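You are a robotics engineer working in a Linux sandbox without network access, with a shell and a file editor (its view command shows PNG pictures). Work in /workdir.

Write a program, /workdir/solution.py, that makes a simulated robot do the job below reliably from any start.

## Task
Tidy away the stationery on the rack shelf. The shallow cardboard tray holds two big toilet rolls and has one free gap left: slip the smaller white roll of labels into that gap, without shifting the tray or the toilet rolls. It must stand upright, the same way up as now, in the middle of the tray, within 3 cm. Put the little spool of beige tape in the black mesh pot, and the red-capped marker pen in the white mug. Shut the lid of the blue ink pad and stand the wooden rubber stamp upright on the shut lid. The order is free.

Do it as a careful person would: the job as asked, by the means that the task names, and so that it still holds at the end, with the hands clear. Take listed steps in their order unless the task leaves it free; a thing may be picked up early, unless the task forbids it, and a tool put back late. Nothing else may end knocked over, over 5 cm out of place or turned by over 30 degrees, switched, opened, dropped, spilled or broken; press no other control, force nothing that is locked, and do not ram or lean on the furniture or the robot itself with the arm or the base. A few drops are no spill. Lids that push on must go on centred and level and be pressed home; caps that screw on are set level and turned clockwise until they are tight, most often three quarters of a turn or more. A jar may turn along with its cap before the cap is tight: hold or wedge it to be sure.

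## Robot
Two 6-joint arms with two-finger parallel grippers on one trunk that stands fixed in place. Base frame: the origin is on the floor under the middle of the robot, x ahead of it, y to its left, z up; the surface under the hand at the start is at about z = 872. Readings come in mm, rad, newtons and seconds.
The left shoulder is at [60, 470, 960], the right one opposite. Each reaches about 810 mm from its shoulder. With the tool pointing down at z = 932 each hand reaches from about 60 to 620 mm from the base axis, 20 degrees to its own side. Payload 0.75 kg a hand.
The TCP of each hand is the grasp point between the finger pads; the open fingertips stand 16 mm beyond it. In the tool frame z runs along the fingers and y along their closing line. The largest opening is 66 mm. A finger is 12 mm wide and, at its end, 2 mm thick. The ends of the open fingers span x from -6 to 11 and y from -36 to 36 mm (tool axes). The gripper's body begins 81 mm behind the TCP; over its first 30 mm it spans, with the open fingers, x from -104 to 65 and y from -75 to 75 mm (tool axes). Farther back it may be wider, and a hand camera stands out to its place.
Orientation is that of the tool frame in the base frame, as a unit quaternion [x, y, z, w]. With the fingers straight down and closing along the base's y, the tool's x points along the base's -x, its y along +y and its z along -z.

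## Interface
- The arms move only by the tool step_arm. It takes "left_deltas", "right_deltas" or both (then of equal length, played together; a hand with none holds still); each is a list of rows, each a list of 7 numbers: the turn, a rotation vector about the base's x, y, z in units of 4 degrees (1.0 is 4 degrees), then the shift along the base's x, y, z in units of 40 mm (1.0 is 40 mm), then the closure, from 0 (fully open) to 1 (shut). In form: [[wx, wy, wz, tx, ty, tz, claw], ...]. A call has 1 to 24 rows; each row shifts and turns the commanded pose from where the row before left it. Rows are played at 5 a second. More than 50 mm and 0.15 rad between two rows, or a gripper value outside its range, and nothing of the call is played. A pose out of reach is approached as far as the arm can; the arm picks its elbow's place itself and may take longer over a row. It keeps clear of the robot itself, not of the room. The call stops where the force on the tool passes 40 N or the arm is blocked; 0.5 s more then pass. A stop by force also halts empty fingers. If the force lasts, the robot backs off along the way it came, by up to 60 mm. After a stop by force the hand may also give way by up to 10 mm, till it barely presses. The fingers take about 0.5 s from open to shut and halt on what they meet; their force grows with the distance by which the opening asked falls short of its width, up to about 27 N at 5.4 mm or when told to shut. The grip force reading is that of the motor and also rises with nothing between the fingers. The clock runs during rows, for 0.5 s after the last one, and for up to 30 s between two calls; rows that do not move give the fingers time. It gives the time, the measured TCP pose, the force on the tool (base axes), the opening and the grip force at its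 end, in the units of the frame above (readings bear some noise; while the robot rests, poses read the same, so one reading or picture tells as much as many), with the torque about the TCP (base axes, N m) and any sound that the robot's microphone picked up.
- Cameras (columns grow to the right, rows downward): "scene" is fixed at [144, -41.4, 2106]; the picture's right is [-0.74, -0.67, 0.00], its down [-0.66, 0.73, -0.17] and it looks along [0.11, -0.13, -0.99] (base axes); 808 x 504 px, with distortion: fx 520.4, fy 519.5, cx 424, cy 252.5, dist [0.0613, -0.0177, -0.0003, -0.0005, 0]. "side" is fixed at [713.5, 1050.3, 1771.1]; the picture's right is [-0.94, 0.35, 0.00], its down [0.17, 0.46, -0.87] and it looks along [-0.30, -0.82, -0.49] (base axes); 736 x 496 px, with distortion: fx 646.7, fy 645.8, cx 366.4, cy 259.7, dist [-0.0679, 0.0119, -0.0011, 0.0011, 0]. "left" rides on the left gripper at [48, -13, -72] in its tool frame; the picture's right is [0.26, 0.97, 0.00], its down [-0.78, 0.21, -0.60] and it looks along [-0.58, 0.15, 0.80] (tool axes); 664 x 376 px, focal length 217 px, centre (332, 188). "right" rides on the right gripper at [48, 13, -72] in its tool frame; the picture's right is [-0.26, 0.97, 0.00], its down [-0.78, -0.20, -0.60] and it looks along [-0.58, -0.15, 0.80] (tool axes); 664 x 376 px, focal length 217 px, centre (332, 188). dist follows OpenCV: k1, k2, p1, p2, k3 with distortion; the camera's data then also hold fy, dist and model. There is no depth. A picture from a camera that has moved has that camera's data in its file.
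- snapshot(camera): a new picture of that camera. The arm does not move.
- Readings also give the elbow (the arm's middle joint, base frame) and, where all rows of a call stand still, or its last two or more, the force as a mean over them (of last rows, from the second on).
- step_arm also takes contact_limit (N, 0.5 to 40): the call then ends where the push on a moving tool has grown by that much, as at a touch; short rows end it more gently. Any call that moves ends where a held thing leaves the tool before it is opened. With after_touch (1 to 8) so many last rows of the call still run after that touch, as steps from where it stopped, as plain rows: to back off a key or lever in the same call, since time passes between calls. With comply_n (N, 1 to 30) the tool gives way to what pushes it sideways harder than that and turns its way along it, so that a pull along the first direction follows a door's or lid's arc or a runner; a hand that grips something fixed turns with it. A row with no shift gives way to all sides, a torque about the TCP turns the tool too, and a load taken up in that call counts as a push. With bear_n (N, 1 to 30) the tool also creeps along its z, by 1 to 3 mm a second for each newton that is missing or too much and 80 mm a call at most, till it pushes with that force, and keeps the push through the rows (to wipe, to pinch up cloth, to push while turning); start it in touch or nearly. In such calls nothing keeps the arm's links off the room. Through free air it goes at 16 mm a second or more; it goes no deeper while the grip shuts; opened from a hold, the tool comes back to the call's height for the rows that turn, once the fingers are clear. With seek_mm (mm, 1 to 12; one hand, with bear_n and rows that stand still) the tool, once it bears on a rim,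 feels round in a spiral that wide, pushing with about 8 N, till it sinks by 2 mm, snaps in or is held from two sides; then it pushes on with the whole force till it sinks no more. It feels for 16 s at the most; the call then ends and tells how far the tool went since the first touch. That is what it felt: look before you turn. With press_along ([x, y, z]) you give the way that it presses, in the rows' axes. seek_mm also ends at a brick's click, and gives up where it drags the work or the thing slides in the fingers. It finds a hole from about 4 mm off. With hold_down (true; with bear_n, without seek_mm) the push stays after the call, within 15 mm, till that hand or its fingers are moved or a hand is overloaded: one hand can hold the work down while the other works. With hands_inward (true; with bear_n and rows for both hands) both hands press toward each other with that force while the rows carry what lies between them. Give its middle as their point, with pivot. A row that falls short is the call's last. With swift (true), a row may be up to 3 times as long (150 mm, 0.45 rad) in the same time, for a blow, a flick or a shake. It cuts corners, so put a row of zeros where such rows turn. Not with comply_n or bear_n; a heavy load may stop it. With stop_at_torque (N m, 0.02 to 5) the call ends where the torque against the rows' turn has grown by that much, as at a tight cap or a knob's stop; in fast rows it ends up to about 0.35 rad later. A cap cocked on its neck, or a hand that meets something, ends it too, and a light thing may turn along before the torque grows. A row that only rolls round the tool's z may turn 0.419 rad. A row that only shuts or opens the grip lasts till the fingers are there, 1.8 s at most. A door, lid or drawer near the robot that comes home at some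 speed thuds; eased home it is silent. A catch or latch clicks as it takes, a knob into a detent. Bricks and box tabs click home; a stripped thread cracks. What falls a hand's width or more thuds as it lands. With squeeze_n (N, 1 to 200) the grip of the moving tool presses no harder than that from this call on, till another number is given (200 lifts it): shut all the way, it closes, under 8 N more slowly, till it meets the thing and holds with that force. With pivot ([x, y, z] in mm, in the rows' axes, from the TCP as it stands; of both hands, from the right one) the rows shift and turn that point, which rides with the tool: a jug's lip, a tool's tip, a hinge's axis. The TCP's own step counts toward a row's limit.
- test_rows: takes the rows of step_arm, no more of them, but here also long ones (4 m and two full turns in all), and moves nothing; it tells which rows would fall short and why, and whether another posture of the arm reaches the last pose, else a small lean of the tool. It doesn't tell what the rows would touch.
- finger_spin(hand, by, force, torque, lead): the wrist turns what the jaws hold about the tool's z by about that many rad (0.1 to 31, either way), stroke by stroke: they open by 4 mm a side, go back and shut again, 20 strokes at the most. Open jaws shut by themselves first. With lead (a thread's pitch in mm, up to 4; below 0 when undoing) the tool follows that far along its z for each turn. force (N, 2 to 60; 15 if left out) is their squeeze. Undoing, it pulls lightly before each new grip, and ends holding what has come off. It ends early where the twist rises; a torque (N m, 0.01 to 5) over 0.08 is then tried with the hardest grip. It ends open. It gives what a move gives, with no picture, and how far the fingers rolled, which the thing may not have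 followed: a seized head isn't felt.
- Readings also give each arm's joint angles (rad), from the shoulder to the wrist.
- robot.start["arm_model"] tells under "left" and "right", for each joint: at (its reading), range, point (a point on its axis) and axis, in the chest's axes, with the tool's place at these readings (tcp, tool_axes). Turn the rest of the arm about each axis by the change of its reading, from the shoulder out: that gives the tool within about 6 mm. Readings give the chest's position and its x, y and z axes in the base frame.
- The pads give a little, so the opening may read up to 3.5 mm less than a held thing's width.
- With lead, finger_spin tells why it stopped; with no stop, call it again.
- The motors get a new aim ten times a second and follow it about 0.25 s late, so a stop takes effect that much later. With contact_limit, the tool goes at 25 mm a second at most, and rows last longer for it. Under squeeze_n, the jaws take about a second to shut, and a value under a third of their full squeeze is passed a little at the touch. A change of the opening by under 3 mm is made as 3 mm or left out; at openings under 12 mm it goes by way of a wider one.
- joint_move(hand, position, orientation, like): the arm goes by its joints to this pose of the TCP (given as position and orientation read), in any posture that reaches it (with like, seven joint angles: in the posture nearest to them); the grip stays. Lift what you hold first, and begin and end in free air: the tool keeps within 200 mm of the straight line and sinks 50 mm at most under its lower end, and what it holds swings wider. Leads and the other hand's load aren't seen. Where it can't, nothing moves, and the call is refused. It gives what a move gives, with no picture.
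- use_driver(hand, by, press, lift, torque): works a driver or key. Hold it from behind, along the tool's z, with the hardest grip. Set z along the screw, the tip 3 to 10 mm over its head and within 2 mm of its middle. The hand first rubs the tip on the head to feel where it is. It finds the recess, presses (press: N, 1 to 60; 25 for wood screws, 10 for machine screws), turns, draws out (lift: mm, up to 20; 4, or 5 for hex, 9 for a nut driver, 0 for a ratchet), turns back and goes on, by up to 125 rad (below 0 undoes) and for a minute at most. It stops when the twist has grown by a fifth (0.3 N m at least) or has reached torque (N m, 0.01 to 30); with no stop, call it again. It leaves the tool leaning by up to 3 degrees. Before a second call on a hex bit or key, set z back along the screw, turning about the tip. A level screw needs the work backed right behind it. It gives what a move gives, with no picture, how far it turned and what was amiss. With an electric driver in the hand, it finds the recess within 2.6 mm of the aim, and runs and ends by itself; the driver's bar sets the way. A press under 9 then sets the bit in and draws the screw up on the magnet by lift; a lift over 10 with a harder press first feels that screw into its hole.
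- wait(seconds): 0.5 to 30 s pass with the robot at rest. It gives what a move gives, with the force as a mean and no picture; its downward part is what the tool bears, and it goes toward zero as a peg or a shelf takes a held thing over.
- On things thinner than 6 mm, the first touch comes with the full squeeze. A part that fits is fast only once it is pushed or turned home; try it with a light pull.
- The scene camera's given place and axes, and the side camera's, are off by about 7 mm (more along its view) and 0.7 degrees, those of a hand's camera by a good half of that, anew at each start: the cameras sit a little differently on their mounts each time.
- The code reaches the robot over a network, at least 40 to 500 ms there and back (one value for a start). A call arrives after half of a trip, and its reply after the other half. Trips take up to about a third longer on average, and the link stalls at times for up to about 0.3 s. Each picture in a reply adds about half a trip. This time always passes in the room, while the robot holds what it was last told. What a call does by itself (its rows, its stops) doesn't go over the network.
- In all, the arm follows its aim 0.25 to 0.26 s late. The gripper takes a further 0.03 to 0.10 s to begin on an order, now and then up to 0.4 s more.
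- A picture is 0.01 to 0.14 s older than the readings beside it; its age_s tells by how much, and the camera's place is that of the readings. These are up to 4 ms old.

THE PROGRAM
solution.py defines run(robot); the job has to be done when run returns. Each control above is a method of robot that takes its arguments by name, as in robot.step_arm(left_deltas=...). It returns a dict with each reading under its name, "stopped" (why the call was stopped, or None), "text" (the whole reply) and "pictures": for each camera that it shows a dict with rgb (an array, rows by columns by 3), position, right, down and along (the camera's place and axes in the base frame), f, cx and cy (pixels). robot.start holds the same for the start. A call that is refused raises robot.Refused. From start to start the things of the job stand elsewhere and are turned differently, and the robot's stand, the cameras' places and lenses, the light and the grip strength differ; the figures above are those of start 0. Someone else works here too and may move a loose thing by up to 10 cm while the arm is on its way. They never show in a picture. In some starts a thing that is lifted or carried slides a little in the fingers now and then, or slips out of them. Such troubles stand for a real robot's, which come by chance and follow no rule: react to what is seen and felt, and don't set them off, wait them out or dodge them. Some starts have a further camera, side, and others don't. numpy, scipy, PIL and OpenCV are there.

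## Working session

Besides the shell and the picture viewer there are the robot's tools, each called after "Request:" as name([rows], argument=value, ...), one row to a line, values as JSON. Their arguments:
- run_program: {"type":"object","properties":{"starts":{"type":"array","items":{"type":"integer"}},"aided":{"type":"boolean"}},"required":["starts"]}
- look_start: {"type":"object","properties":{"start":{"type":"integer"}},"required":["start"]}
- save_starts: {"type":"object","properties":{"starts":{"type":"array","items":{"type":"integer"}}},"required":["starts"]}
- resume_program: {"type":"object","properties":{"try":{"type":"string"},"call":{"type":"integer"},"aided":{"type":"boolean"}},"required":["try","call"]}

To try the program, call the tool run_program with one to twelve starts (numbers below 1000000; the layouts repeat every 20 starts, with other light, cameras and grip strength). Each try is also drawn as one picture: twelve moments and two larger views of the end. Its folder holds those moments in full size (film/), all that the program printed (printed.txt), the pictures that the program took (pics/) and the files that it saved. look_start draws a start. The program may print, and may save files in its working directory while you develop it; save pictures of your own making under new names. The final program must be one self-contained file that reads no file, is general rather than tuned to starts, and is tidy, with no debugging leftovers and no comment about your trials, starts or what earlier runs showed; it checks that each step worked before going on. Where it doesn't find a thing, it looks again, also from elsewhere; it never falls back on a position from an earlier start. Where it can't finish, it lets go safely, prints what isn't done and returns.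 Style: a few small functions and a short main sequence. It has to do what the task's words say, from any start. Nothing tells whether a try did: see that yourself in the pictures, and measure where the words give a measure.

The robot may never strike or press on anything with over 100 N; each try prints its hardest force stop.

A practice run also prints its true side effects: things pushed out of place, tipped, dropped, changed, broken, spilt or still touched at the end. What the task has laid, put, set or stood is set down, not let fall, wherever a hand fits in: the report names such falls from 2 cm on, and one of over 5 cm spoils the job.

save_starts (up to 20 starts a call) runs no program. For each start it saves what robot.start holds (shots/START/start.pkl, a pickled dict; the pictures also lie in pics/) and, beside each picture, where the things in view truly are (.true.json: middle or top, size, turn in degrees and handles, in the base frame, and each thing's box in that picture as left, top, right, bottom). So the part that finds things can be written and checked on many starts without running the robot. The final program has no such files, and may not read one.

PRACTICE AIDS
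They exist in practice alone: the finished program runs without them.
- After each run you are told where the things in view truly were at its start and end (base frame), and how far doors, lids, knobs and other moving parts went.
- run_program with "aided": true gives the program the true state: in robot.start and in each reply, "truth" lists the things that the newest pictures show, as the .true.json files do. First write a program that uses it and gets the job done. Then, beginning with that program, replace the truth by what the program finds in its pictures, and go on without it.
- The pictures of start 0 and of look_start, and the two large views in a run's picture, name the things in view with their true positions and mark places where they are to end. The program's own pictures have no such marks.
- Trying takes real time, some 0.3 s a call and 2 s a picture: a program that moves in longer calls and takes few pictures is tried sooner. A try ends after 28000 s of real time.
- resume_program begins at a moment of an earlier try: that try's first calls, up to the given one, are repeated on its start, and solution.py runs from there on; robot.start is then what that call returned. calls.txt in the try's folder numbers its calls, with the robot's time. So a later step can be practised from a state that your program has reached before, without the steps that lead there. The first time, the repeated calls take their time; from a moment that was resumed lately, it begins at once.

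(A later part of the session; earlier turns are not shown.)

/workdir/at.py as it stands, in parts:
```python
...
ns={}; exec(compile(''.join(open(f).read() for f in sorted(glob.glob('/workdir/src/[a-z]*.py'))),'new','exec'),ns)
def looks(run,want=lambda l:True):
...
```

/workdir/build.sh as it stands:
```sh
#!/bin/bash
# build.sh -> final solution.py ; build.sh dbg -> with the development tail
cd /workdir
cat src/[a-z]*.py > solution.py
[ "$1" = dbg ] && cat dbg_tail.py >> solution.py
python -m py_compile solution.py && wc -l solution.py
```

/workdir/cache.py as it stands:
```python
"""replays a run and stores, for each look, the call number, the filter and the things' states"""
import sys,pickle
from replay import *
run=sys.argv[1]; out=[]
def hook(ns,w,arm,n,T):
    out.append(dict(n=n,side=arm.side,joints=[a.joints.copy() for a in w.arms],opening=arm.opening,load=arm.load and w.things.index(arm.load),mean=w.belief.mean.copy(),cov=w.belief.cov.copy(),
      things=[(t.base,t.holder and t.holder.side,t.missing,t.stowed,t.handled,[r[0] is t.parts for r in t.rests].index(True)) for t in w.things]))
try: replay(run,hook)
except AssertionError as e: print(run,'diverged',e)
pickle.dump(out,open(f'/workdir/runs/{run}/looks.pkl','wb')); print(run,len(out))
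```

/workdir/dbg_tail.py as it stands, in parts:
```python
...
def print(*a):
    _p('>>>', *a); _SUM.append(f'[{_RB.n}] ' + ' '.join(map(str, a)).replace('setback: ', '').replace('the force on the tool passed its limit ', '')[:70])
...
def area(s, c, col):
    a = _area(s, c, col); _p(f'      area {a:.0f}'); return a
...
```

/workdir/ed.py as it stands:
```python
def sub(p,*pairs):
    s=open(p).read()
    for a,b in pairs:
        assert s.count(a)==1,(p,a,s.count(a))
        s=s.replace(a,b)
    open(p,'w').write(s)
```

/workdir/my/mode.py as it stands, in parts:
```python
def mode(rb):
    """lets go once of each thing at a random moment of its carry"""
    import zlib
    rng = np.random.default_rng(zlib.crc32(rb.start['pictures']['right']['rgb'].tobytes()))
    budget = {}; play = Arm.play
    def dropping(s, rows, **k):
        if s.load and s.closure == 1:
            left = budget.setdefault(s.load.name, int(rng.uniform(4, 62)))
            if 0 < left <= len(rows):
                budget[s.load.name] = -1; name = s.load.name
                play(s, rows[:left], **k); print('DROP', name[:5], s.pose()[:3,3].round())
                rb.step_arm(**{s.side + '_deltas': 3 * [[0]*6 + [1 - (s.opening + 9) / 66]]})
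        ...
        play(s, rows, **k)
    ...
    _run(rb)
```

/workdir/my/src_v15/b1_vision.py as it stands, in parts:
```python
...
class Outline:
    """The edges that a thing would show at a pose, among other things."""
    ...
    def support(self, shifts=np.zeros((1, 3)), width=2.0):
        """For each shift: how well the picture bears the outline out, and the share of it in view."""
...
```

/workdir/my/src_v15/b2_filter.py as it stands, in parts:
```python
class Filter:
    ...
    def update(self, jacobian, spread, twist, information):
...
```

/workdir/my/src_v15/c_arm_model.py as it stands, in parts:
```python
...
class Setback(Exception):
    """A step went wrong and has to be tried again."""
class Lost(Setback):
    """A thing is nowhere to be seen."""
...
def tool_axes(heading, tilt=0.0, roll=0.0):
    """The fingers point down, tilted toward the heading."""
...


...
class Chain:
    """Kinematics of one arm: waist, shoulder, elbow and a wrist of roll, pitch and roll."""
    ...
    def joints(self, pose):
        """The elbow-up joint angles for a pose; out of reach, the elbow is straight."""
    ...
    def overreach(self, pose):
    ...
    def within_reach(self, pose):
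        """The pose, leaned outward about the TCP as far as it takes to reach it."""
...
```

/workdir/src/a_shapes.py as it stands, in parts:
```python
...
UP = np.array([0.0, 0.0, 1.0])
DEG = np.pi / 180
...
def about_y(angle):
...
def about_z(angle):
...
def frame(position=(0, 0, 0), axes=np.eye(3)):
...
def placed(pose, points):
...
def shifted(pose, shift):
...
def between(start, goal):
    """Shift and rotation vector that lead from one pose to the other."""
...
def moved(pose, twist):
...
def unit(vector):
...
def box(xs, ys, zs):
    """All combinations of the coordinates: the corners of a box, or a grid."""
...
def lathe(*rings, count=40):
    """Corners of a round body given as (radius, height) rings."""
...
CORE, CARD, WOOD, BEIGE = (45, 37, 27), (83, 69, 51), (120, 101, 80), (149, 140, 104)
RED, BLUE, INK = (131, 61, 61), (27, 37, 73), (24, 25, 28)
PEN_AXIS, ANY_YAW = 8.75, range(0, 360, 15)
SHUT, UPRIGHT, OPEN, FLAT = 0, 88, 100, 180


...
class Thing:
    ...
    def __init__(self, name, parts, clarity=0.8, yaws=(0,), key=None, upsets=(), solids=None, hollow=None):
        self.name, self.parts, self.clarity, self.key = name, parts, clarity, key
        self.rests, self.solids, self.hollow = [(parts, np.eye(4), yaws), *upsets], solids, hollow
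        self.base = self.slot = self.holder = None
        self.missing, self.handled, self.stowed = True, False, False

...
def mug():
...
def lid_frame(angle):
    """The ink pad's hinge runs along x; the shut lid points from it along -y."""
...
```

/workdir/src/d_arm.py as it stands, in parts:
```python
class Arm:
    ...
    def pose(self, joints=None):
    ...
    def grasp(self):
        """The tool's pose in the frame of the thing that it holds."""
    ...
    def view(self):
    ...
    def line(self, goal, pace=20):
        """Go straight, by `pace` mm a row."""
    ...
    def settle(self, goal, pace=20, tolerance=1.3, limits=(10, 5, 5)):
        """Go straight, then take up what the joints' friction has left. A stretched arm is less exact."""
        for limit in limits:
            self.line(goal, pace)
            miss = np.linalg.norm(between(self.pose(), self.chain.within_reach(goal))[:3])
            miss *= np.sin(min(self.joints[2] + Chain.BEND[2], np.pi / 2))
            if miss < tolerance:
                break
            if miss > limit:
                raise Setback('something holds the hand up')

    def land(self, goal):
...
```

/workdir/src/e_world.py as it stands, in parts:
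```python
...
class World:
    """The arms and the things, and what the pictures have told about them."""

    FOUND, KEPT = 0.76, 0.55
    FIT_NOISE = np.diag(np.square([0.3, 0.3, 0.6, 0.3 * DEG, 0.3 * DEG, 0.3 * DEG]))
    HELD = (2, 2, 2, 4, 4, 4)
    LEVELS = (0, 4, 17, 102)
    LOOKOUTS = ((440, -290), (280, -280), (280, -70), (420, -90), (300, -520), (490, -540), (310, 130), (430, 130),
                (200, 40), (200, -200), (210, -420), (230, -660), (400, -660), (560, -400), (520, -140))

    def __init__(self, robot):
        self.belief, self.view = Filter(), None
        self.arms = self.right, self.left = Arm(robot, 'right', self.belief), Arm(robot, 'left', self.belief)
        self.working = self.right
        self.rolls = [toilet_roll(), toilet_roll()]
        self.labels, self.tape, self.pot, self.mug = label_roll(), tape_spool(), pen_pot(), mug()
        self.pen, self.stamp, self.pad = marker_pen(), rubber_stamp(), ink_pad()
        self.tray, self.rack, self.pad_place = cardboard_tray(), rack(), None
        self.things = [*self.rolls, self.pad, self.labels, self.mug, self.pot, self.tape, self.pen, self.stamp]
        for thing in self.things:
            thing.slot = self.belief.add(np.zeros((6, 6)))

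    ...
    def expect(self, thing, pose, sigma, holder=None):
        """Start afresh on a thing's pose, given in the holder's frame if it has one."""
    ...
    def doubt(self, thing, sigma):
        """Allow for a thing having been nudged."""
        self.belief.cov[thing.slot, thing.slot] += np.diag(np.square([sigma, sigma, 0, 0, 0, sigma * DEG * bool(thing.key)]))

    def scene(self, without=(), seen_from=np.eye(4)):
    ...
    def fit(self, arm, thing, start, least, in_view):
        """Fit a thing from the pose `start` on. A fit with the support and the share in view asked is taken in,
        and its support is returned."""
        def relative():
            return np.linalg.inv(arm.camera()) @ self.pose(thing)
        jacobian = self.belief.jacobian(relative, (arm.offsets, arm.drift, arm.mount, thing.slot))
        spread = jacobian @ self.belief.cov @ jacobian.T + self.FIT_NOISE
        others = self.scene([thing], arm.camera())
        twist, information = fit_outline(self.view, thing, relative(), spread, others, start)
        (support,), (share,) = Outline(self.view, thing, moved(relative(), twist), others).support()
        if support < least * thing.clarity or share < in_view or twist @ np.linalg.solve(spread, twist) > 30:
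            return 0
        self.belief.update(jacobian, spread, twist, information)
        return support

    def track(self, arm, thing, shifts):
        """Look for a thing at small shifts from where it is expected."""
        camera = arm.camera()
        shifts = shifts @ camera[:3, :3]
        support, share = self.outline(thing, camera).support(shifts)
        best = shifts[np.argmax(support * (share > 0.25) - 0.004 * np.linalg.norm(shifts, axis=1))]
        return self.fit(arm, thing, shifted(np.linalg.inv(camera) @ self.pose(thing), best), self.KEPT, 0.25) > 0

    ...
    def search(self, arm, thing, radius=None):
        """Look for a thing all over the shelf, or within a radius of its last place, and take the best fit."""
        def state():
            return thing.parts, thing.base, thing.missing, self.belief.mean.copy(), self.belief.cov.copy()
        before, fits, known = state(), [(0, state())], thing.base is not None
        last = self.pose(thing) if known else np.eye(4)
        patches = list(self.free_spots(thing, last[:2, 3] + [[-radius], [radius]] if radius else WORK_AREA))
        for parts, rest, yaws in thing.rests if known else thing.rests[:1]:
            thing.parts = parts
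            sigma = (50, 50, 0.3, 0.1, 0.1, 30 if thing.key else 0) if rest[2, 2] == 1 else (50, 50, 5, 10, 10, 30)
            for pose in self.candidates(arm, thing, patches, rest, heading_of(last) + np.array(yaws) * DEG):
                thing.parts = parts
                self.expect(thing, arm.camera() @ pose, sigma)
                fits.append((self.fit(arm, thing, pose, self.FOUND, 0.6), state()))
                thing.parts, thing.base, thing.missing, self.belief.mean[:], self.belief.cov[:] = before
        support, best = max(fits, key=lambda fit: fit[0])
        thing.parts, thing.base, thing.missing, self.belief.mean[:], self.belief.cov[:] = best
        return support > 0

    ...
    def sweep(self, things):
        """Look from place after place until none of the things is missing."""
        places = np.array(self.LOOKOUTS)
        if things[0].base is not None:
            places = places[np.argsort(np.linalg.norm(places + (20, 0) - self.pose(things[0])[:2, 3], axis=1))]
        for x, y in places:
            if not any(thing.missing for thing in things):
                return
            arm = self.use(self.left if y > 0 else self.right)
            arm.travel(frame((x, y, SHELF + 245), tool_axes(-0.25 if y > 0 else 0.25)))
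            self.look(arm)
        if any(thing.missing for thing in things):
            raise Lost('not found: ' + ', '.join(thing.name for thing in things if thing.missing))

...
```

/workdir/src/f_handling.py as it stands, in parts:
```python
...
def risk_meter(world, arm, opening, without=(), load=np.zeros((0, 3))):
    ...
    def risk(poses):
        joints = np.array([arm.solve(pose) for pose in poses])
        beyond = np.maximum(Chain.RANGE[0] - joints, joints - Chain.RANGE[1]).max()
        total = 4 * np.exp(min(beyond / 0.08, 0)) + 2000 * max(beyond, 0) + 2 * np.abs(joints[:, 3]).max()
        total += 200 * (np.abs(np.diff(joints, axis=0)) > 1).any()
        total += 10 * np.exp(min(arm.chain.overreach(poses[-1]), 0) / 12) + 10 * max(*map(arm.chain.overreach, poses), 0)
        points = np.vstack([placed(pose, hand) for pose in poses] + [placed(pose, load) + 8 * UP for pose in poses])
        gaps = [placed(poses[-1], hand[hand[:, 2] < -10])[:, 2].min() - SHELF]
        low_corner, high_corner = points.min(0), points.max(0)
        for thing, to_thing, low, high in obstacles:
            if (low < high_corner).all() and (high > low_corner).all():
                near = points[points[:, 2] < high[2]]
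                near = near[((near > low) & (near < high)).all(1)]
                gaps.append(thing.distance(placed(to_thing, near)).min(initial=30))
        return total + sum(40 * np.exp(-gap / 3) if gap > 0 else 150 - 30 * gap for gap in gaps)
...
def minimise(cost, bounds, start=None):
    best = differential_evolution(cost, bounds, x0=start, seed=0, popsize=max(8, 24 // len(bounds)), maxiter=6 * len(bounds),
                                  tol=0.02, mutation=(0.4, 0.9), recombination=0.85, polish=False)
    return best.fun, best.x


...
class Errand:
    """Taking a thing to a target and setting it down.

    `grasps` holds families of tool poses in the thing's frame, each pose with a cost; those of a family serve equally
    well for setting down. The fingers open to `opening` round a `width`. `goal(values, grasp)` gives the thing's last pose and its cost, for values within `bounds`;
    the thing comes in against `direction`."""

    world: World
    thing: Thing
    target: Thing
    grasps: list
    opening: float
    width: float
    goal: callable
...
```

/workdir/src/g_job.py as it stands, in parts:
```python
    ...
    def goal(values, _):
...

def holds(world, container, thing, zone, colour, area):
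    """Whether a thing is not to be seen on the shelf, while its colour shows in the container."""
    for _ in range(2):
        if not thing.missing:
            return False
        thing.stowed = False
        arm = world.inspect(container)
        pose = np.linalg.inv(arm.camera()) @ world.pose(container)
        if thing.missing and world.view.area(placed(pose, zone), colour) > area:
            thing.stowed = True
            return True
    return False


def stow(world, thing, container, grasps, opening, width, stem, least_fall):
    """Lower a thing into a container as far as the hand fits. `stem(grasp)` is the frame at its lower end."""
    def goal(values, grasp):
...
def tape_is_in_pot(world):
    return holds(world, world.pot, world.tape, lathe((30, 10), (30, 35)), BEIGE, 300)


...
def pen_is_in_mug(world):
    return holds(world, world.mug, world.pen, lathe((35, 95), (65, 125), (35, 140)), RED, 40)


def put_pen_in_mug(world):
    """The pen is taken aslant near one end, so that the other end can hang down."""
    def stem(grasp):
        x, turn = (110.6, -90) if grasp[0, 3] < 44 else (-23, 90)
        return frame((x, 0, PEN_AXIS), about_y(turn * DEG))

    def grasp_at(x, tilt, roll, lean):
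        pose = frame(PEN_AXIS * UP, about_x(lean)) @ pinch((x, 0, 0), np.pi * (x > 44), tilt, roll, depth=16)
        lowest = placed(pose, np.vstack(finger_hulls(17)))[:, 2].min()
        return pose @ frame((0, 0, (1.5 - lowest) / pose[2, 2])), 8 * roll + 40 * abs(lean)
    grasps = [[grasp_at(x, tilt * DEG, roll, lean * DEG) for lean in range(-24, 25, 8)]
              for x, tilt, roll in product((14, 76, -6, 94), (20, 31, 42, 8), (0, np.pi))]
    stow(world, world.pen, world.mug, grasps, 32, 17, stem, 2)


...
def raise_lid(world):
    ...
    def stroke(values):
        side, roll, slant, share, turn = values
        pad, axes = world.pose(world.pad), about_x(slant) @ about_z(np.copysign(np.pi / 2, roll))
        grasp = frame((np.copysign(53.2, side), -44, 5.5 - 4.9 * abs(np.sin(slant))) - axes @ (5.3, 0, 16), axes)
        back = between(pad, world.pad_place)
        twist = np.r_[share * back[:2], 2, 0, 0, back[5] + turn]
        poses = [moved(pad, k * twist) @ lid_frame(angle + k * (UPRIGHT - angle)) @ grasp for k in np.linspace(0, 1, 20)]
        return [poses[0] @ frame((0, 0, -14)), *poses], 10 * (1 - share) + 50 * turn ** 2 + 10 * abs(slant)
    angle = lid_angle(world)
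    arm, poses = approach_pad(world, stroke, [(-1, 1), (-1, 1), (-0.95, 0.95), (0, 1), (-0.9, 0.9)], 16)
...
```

```bash
cd /workdir && python - <<'E'
from ed import sub
sub('/workdir/src/d_arm.py',
('''        """Go straight, then take up what the joints' friction has left. A stretched arm is less exact."""
        for limit in limits:
            self.line(goal, pace)
            miss = np.linalg.norm(between(self.pose(), self.chain.within_reach(goal))[:3])
            miss *= np.sin(min(self.joints[2] + Chain.BEND[2], np.pi / 2))
            if miss < tolerance:
                break
            if miss > limit:
                raise Setback('something holds the hand up')
''','''        """Go straight, then take up what the joints' friction has left, more gently after an overshoot.

        A move that falls short by its limit has met something. A stretched arm is less exact."""
        aim = goal
        for limit in limits:
            way = unit(between(self.pose(), aim)[:3])
            self.line(aim, pace)
            miss, short = between(self.pose(), goal)[:3], between(self.pose(), aim)[:3] @ way
            exactness = np.sin(min(self.joints[2] + Chain.BEND[2], np.pi / 2))
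            if np.linalg.norm(miss) * exactness < tolerance:
                break
            if short * exactness > limit:
                raise Setback('something holds the hand up')
            aim = goal if short > 0 else shifted(goal, -0.3 * miss)
'''))
sub('/workdir/src/a_shapes.py',
("self.missing, self.handled, self.stowed = True, False, False","self.missing, self.handled, self.stowed, self.hints = True, False, False, []"))
sub('/workdir/src/e_world.py',
("FOUND, KEPT = 0.76, 0.55","FOUND, HINTED, KEPT = 0.76, 0.62, 0.55"),
('''        """Fit a thing from the pose `start` on. A fit with the support and the share in view asked is taken in,
        and its support is returned."""''','''        """Fit a thing from the pose `start` on. A fit with the support and the share in view asked is taken in,
        and these two are returned."""'''),
('''            return 0
        self.belief.update(jacobian, spread, twist, information)
        return support
''','''            return None
        self.belief.update(jacobian, spread, twist, information)
        return support / thing.clarity, share
'''),
("        return self.fit(arm, thing, shifted(np.linalg.inv(camera) @ self.pose(thing), best), self.KEPT, 0.25) > 0",
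 "        return bool(self.fit(arm, thing, shifted(np.linalg.inv(camera) @ self.pose(thing), best), self.KEPT, 0.25))"),
('''        """Look for a thing all over the shelf, or within a radius of its last place, and take the best fit."""''',
 '''        """Look for a thing all over the shelf, or within a radius of its last place, and take the best fit.

        Doubtful fits are kept as hints."""'''),
('''                fits.append((self.fit(arm, thing, pose, self.FOUND, 0.6), state()))
''','''                support, share = self.fit(arm, thing, pose, self.HINTED, 0.4) or (0, 0)
                if support > self.FOUND and share > 0.6:
                    fits.append((support, state()))
                elif support:
                    thing.hints.append((support * min(share, 0.7), parts, self.pose(thing), sigma))
'''),
('''        """Look from place after place until none of the things is missing."""
        places = np.array(self.LOOKOUTS)
''','''        """Look from place after place until none of the things is missing; at last, go by the best hints."""
        places, slant = np.array(self.LOOKOUTS), (0.25, -0.25, 0.7)[self.full_sweeps % 3]
        for thing in things:
            thing.hints.clear()
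'''),
("tool_axes(-0.25 if y > 0 else 0.25)","tool_axes(-slant if y > 0 else slant)"),
('''        if any(thing.missing for thing in things):
            raise Lost(''','''        self.full_sweeps += 1
        for thing in things:
            if thing.missing and thing.hints:
                _, thing.parts, pose, sigma = max(thing.hints, key=lambda hint: hint[0])
                self.expect(thing, pose, sigma)
        if any(thing.missing for thing in things):
            raise Lost('''),
("        self.working = self.right\n","        self.working, self.full_sweeps = self.right, 0\n"))
E
cat > hint.py <<'E'
"""all fits of a search for a thing that is made missing: true and false ones"""
import sys
from at import *
run=sys.argv[1]; first=int(sys.argv[2]); step=int(sys.argv[3])
TN={'labels':('label roll',(0,0,26)),'tape':('tape roll on its spool',(0,0,21)),'pen':('marker pen',(43.8,0,9)),'stamp':('rubber stamp',(0,0,39)),'pad':('ink pad',(0,0,7)),'mug':('mug',(0,0,47)),'pot':('pen pot',(0,0,49))}
out={k:[] for k in sys.argv[4:]}
ns['World'].HINTED=.4; ns['World'].FOUND=9
for i,(n,w,arm,T) in enumerate(looks(run,lambda l:l['n']>=first and l['load'] is None and l['opening']>60)):
    if i%step: continue
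    for k in out:
        th=getattr(w,k); th.hints.clear(); m=th.missing; th.missing=True; S=[]
        w.fit=lambda *x:(S.append(ns['World'].fit(w,*x)),S[-1])[1]
        w.search(arm,th); th.missing=m; S=[s for s in S if s]
        for (s,share),(_,parts,P,_) in zip(S,th.hints):
            mid=ns['placed'](P,TN[k][1]); t=T.get(TN[k][0]); ok=t is not None and np.linalg.norm(mid-t['centre'])<(30 if k!='mug' else 45)
            out[k].append((ok,round(s,2),round(share,1),n,tuple(mid.round().astype(int).tolist())))
for k,v in out.items():
    best={}
    for x in sorted(v): best[x[0],x[3]]=x
    print(run,k,'TRUE',' '.join(f'{x[3]}:{x[1]}/{x[2]}' for x in sorted(best.values(),key=lambda x:x[3]) if x[0]))
    print('    FALSE',' '.join(f'{x[3]}:{x[1]}/{x[2]}{x[4]}' for x in sorted((x for x in best.values() if not x[0]),key=lambda x:-x[1])[:5]),flush=True)
E
sleep 420; cat my/a.txt my/b.txt
```

```text
022_start17 103
Traceback (most recent call last):
  File "/workdir/cache.py", line 8, in <module>
    try: replay(run,hook)
         ~~~~~~^^^^^^^^^^
  File "/workdir/replay.py", line 27, in replay
    try: ns['run'](rb)
         ~~~~~~~~~^^^^
  File "sol", line 1234, in run
  File "sol", line 431, in succeeds
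  File "sol", line 816, in sweep
  File "/workdir/replay.py", line 21, in lk
    if hook: hook(ns, w, arm, rb.n, {t['name']: t for t in rb.last.get('truth') or []})
             ~~~~^^^^^^^^^^^^^^^^^^^^^^^^^^^^^^^^^^^^^^^^^^^^^^^^^^^^^^^^^^^^^^^^^^^^^^
  File "/workdir/cache.py", line 7, in hook
    things=[(t.base,t.holder and t.holder.side,t.missing,t.stowed,t.handled,[r[0] is t.parts for r in t.rests].index(True)) for t in w.things]))
                                                                  ^^^^^^^^^
AttributeError: 'Thing' object has no attribute 'handled'
021_start16 86
022_start18 140
022_start0 91
Traceback (most recent call last):
  File "/workdir/cache.py", line 8, in <module>
    try: replay(run,hook)
         ~~~~~~^^^^^^^^^^
  File "/workdir/replay.py", line 27, in replay
    try: ns['run'](rb)
         ~~~~~~~~~^^^^
  File "sol", line 1234, in run
  File "sol", line 431, in succeeds
  File "sol", line 816, in sweep
  File "/workdir/replay.py", line 21, in lk
    if hook: hook(ns, w, arm, rb.n, {t['name']: t for t in rb.last.get('truth') or []})
             ~~~~^^^^^^^^^^^^^^^^^^^^^^^^^^^^^^^^^^^^^^^^^^^^^^^^^^^^^^^^^^^^^^^^^^^^^^
  File "/workdir/cache.py", line 7, in hook
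    things=[(t.base,t.holder and t.holder.side,t.missing,t.stowed,t.handled,[r[0] is t.parts for r in t.rests].index(True)) for t in w.things]))
                                                                  ^^^^^^^^^
AttributeError: 'Thing' object has no attribute 'handled'
```

```bash
cd /workdir && export OMP_NUM_THREADS=1 && sed -i 's/t.stowed,t.handled,/t.stowed,getattr(t,"handled",False),/' cache.py && (timeout 560 python hint.py 022_start17 270 1 pen > my/a.txt 2>&1 &); timeout 560 python hint.py 022_start18 0 4 pad labels tape stamp pen mug pot > my/b.txt 2>&1; cat my/a.txt my/b.txt | cut -c1-420
```

```text
022_start17 pen TRUE 277:0.86/0.5 279:0.79/0.5 281:0.74/0.8 285:0.72/1.0
    FALSE 277:0.49/0.6(408, -427, 881) 309:0.48/1.0(708, -153, 891) 291:0.47/0.7(626, -116, 901) 318:0.44/1.0(781, -64, 897) 320:0.4/0.8(649, -118, 881)
022_start18 pad TRUE 19:0.94/0.6 187:0.95/0.5 221:1.1/1.0 227:1.1/1.0 298:1.1/1.0 321:1.06/1.0 387:0.43/0.6
    FALSE 74:0.48/0.6(415, 58, 879)
022_start18 labels TRUE 10:0.73/1.0 36:1.0/1.0 64:1.07/1.0 74:0.91/0.8 144:0.82/0.7 170:0.95/1.0 204:0.74/1.0
    FALSE 298:0.53/1.0(714, 269, 906) 387:0.48/0.9(697, 284, 911) 153:0.45/0.7(647, 201, 909) 136:0.44/0.7(650, -258, 910)
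022_start18 tape TRUE 10:1.0/0.9 19:1.07/0.5 36:1.05/1.0 74:1.0/0.7
    FALSE 
022_start18 stamp TRUE 36:0.89/0.5 74:0.92/1.0 204:1.01/1.0 321:1.07/1.0 348:1.08/1.0 387:1.08/1.0
    FALSE 74:0.81/1.0(267, -66, 893) 348:0.65/0.4(399, -397, 886) 64:0.62/0.7(669, -251, 884) 204:0.61/1.0(280, -76, 871) 387:0.56/0.7(385, 136, 899)
022_start18 pen TRUE 10:1.04/1.0 36:0.99/1.0 64:1.01/0.6 178:1.04/1.0 204:1.02/1.0 260:1.0/1.0
    FALSE 178:0.57/0.7(359, -520, 898) 10:0.56/0.7(361, -517, 898) 204:0.56/1.0(269, -445, 890) 260:0.47/1.0(232, -489, 893) 162:0.44/0.7(263, -460, 898)
022_start18 mug TRUE 2:1.11/1.0 10:1.03/1.0 28:1.25/0.7 64:1.18/0.9 162:0.95/1.0 170:1.14/1.0 178:1.04/1.0 196:1.25/0.7 204:1.08/0.7 212:1.16/0.5 251:1.16/1.0 260:0.63/0.8
    FALSE 153:0.54/0.6(640, 210, 919)
022_start18 pot TRUE 64:1.11/0.6 136:0.72/1.0 144:0.8/1.0 348:0.58/1.0
    FALSE 
```

```bash
cd /workdir && export OMP_NUM_THREADS=1 && (for r in 020_start10 021_start19 020_start12; do python cache.py $r; done > my/c.txt 2>&1 &); (for r in 020_start11 022_start2 020_start14; do python cache.py $r; done > my/d.txt 2>&1 &)
cat > pm.py <<'E'
import sys,re,time
from at import *
globals().update({k:v for k,v in ns.items() if k[0]!='_'})
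def score(w,arm):
    camera=arm.camera(); mug=np.linalg.inv(camera)@w.pose(w.mug); best=[]
    span=np.arange(-9,9.1,3); shifts=box(span,span,span)@camera[:3,:3]
    for yaw in range(0,360,10):
        for k,stem in enumerate((frame((110.6,0,PEN_AXIS),about_y(-90*DEG)),frame((-23,0,PEN_AXIS),about_y(90*DEG)))):
            pose=mug@frame(axes=about_z(yaw*DEG))@frame((-6,0,12),about_y(22*DEG))@np.linalg.inv(stem)
            s,sh=Outline(w.view,w.pen,pose,[(w.mug,mug)]).support(shifts); i=s.argmax(); best.append((round(float(s[i]),2),round(float(sh[i]),2),yaw,k))
    return max(best)
for run in sys.argv[1:]:
    N=[];n=None
    for l in open(f'runs/{run}/dbg.txt'):
        m=re.match(r'\[(\d+)\]',l)
        if m: n=int(m[1]); cur=l
        if 'area' in l and 'mug' in cur and 'mesh' not in cur: N.append(n)
    print(run,end=' ')
    for n,w,arm,T in looks(run,lambda l:l['n'] in N):
        t0=time.time(); print(n,'IN' if T.get('marker pen',{}).get('centre',[0,0,0])[2]>920 else 'out',score(w,arm),end=' | ')
    print(round(time.time()-t0,1))
E
python pm.py 022_start17 022_start18 022_start0 021_start16
```

```text
022_start17 271 out (0.27, 0.09, 150, 1) | 273 out (0.28, 0.09, 150, 1) | 323 out (0.15, 0.38, 150, 1) | 0.4
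022_start18 251 out (0.23, 0.42, 130, 1) | 253 out (0.11, 0.14, 110, 1) | 291 IN (0.21, 0.4, 300, 0) | 392 IN (0.18, 0.4, 310, 0) | 0.5
022_start0 281 IN (0.58, 0.4, 220, 1) | 295 IN (0.62, 0.39, 220, 1) | 0.5
021_start16 225 out (0.15, 0.29, 100, 1) | 279 IN (0.56, 0.31, 60, 1) | 0.4
```

```bash
cd /workdir && export OMP_NUM_THREADS=1 && python - <<'E'
from ed import sub
sub('/workdir/pm.py',("    for yaw in range(0,360,10):","    for yaw,lean in product(range(0,360,15),(4,13,22)):"),("frame((-6,0,12),about_y(22*DEG))","frame((-3,0,10),about_y(lean*DEG))"),("yaw,k))","yaw,lean,k))"))
E
sleep 500; cat my/c.txt my/d.txt; python pm.py 022_start17 022_start18 022_start0 021_start16 $(cat my/c.txt my/d.txt | cut -d' ' -f1)
```

```text
020_start10 65
021_start19 131
020_start12 65
020_start11 69
022_start2 94
020_start14 72
022_start17 271 out (0.24, 0.02, 150, 22, 1) | 273 out (0.25, 0.02, 150, 22, 1) | 323 out (0.15, 0.38, 150, 22, 1) | 0.5
022_start18 251 out (0.22, 0.4, 135, 22, 1) | 253 out (0.16, 0.43, 105, 13, 1) | 291 IN (0.58, 0.42, 255, 4, 1) | 392 IN (0.61, 0.44, 165, 4, 0) | 0.4
022_start0 281 IN (0.63, 0.4, 225, 13, 1) | 295 IN (0.67, 0.41, 210, 13, 1) | 0.5
021_start16 225 out (0.16, 0.27, 105, 22, 1) | 279 IN (0.58, 0.35, 75, 13, 1) | 0.5
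020_start10 187 IN (0.55, 0.38, 285, 22, 1) | 202 IN (0.62, 0.37, 270, 13, 1) | 0.5
021_start19 409 IN (0.62, 0.42, 30, 4, 1) | 425 IN (0.62, 0.42, 15, 4, 1) | 0.4
020_start12 188 IN (0.8, 0.34, 345, 22, 0) | 204 IN (0.77, 0.35, 330, 22, 0) | 0.5
020_start11 199 IN (0.78, 0.42, 150, 4, 0) | 215 IN (0.68, 0.42, 330, 4, 0) | 0.4
022_start2 247 out (0.13, 0.1, 210, 22, 1) | 249 out (0.12, 0.41, 210, 13, 1) | 287 IN (0.69, 0.44, 105, 4, 0) | 302 IN (0.59, 0.43, 120, 4, 0) | 0.5
020_start14 164 out (0.27, 0.38, 210, 22, 1) | 166 out (0.26, 0.38, 210, 22, 1) | 203 IN (0.61, 0.43, 225, 4, 0) | 219 IN (0.73, 0.43, 270, 4, 0) | 0.5
```

```bash
cd /workdir && export OMP_NUM_THREADS=1 && python - <<'E'
from ed import sub
sub('/workdir/src/g_job.py',
('''def holds(world, container, thing, zone, colour, area):
    """Whether a thing is not to be seen on the shelf, while its colour shows in the container."""''',
'''def holds(world, container, thing, shows_in):
    """Whether a thing is not to be seen on the shelf, while it shows in the container at the pose in view."""'''),
("        if thing.missing and world.view.area(placed(pose, zone), colour) > area:","        if thing.missing and shows_in(pose):"),
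('''    return holds(world, world.pot, world.tape, lathe((30, 10), (30, 35)), BEIGE, 300)
''','''    bottom = lathe((30, 10), (30, 35))
    return holds(world, world.pot, world.tape, lambda pot: world.view.area(placed(pot, bottom), BEIGE) > 500)
'''),
('''    return holds(world, world.mug, world.pen, lathe((35, 95), (65, 125), (35, 140)), RED, 40)
''','''    def sticks_out_of(cup):
        shifts = box(*3 * [range(-9, 10, 3)]) @ cup[:3, :3].T
        poses = [cup @ frame(10 * UP, about_z(yaw * DEG) @ about_y(lean * DEG)) @ np.linalg.inv(end)
                 for yaw, lean, end in product(ANY_YAW, (3, 12, 21), PEN_ENDS)]
        support, share = np.hstack([Outline(world.view, world.pen, pose, [(world.mug, cup)]).support(shifts)
                                    for pose in poses])
        return (support * (share > 0.12)).max() > 0.42
    return holds(world, world.mug, world.pen, sticks_out_of)
'''),
('''    def stem(grasp):
        x, turn = (110.6, -90) if grasp[0, 3] < 44 else (-23, 90)
        return frame((x, 0, PEN_AXIS), about_y(turn * DEG))

''',''),
("stow(world, world.pen, world.mug, grasps, 32, 17, stem, 2)","stow(world, world.pen, world.mug, grasps, 32, 17, lambda grasp: PEN_ENDS[int(grasp[0, 3] < 44)], 2)"),
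('''        poses = [moved(pad, k * twist) @ lid_frame(angle + k * (UPRIGHT - angle)) @ grasp for k in np.linspace(0, 1, 20)]
''','''        poses = [moved(pad, k * twist) @ lid_frame(angle + k * (UPRIGHT - angle)) @ grasp
                 for k in np.linspace(0, 1, 20)]
'''))
sub('/workdir/src/a_shapes.py',
("SHUT, UPRIGHT, OPEN, FLAT = 0, 88, 100, 180\n","PEN_ENDS = frame((-23, 0, PEN_AXIS), about_y(90 * DEG)), frame((110.6, 0, PEN_AXIS), about_y(-90 * DEG))\nSHUT, UPRIGHT, OPEN, FLAT = 0, 88, 100, 180\n"))
sub('/workdir/src/e_world.py',
('''        self.belief.cov[thing.slot, thing.slot] += np.diag(np.square([sigma, sigma, 0, 0, 0, sigma * DEG * bool(thing.key)]))
''','''        turn = sigma * DEG if thing.key else 0
        self.belief.cov[thing.slot, thing.slot] += np.diag(np.square([sigma, sigma, 0, 0, 0, turn]))
'''))
sub('/workdir/src/f_handling.py',
('''        total += 10 * np.exp(min(arm.chain.overreach(poses[-1]), 0) / 12) + 10 * max(*map(arm.chain.overreach, poses), 0)
''','''        overreach = [arm.chain.overreach(pose) for pose in poses]
        total += 10 * np.exp(min(overreach[-1], 0) / 12) + 10 * max(*overreach, 0)
'''),
('''    best = differential_evolution(cost, bounds, x0=start, seed=0, popsize=max(8, 24 // len(bounds)), maxiter=6 * len(bounds),
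                                  tol=0.02, mutation=(0.4, 0.9), recombination=0.85, polish=False)
''','''    best = differential_evolution(cost, bounds, x0=start, seed=0, popsize=max(8, 24 // len(bounds)), tol=0.02,
                                  maxiter=6 * len(bounds), mutation=(0.4, 0.9), recombination=0.85, polish=False)
'''),
('''    `grasps` holds families of tool poses in the thing's frame, each pose with a cost; those of a family serve equally
    well for setting down. The fingers open to `opening` round a `width`. `goal(values, grasp)` gives the thing's last pose and its cost, for values within `bounds`;
    the thing comes in against `direction`."""''',
'''    `grasps` holds families of tool poses in the thing's frame, each pose with a cost; those of a family serve
    equally well for setting down. The fingers open to `opening` round a `width`. `goal(values, grasp)` gives the
    thing's last pose and its cost, for values within `bounds`; the thing comes in against `direction`."""'''))
E
cat > pm2.py <<'E'
import sys,re,time
from at import *
for run in sys.argv[1:]:
    N=[];n=None
    for l in open(f'runs/{run}/dbg.txt'):
        m=re.match(r'\[(\d+)\]',l)
        if m: n=int(m[1]); cur=l
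        if 'area' in l and 'mug' in cur and 'mesh' not in cur: N.append(n)
    for n,w,arm,T in looks(run,lambda l:l['n'] in N):
        w.inspect=lambda t:arm; w.pen.missing=True
        print(n,'IN' if T.get('marker pen',{}).get('centre',[0,0,0])[2]>920 else 'out',ns['pen_is_in_mug'](w),end=' | ')
E
python pm2.py $(ls -d runs/*/looks.pkl | cut -d/ -f2); echo; awk 'length>120{print FILENAME": "FNR}' src/*.py; python smoke.py 020_start14 45
```

```text
187 IN True | 202 IN True | 199 IN True | 215 IN True | 188 IN True | 204 IN True | 164 out False | 166 out False | 203 IN True | 219 IN True | 225 out False | 279 IN True | 409 IN True | 425 IN True | 281 IN True | 295 IN True | 271 out False | 273 out False | 323 out False | 251 out False | 253 out False | 291 IN True | 392 IN True | 247 out False | 249 out False | 287 IN True | 302 IN True | 
2 4 6 8 10 12 15 18 20 23 26 30 33 36 39 41 43 45 
```

```bash
cd /workdir && rm -f my/mode.py && ./build.sh dbg
```

```text
1367 solution.py
```

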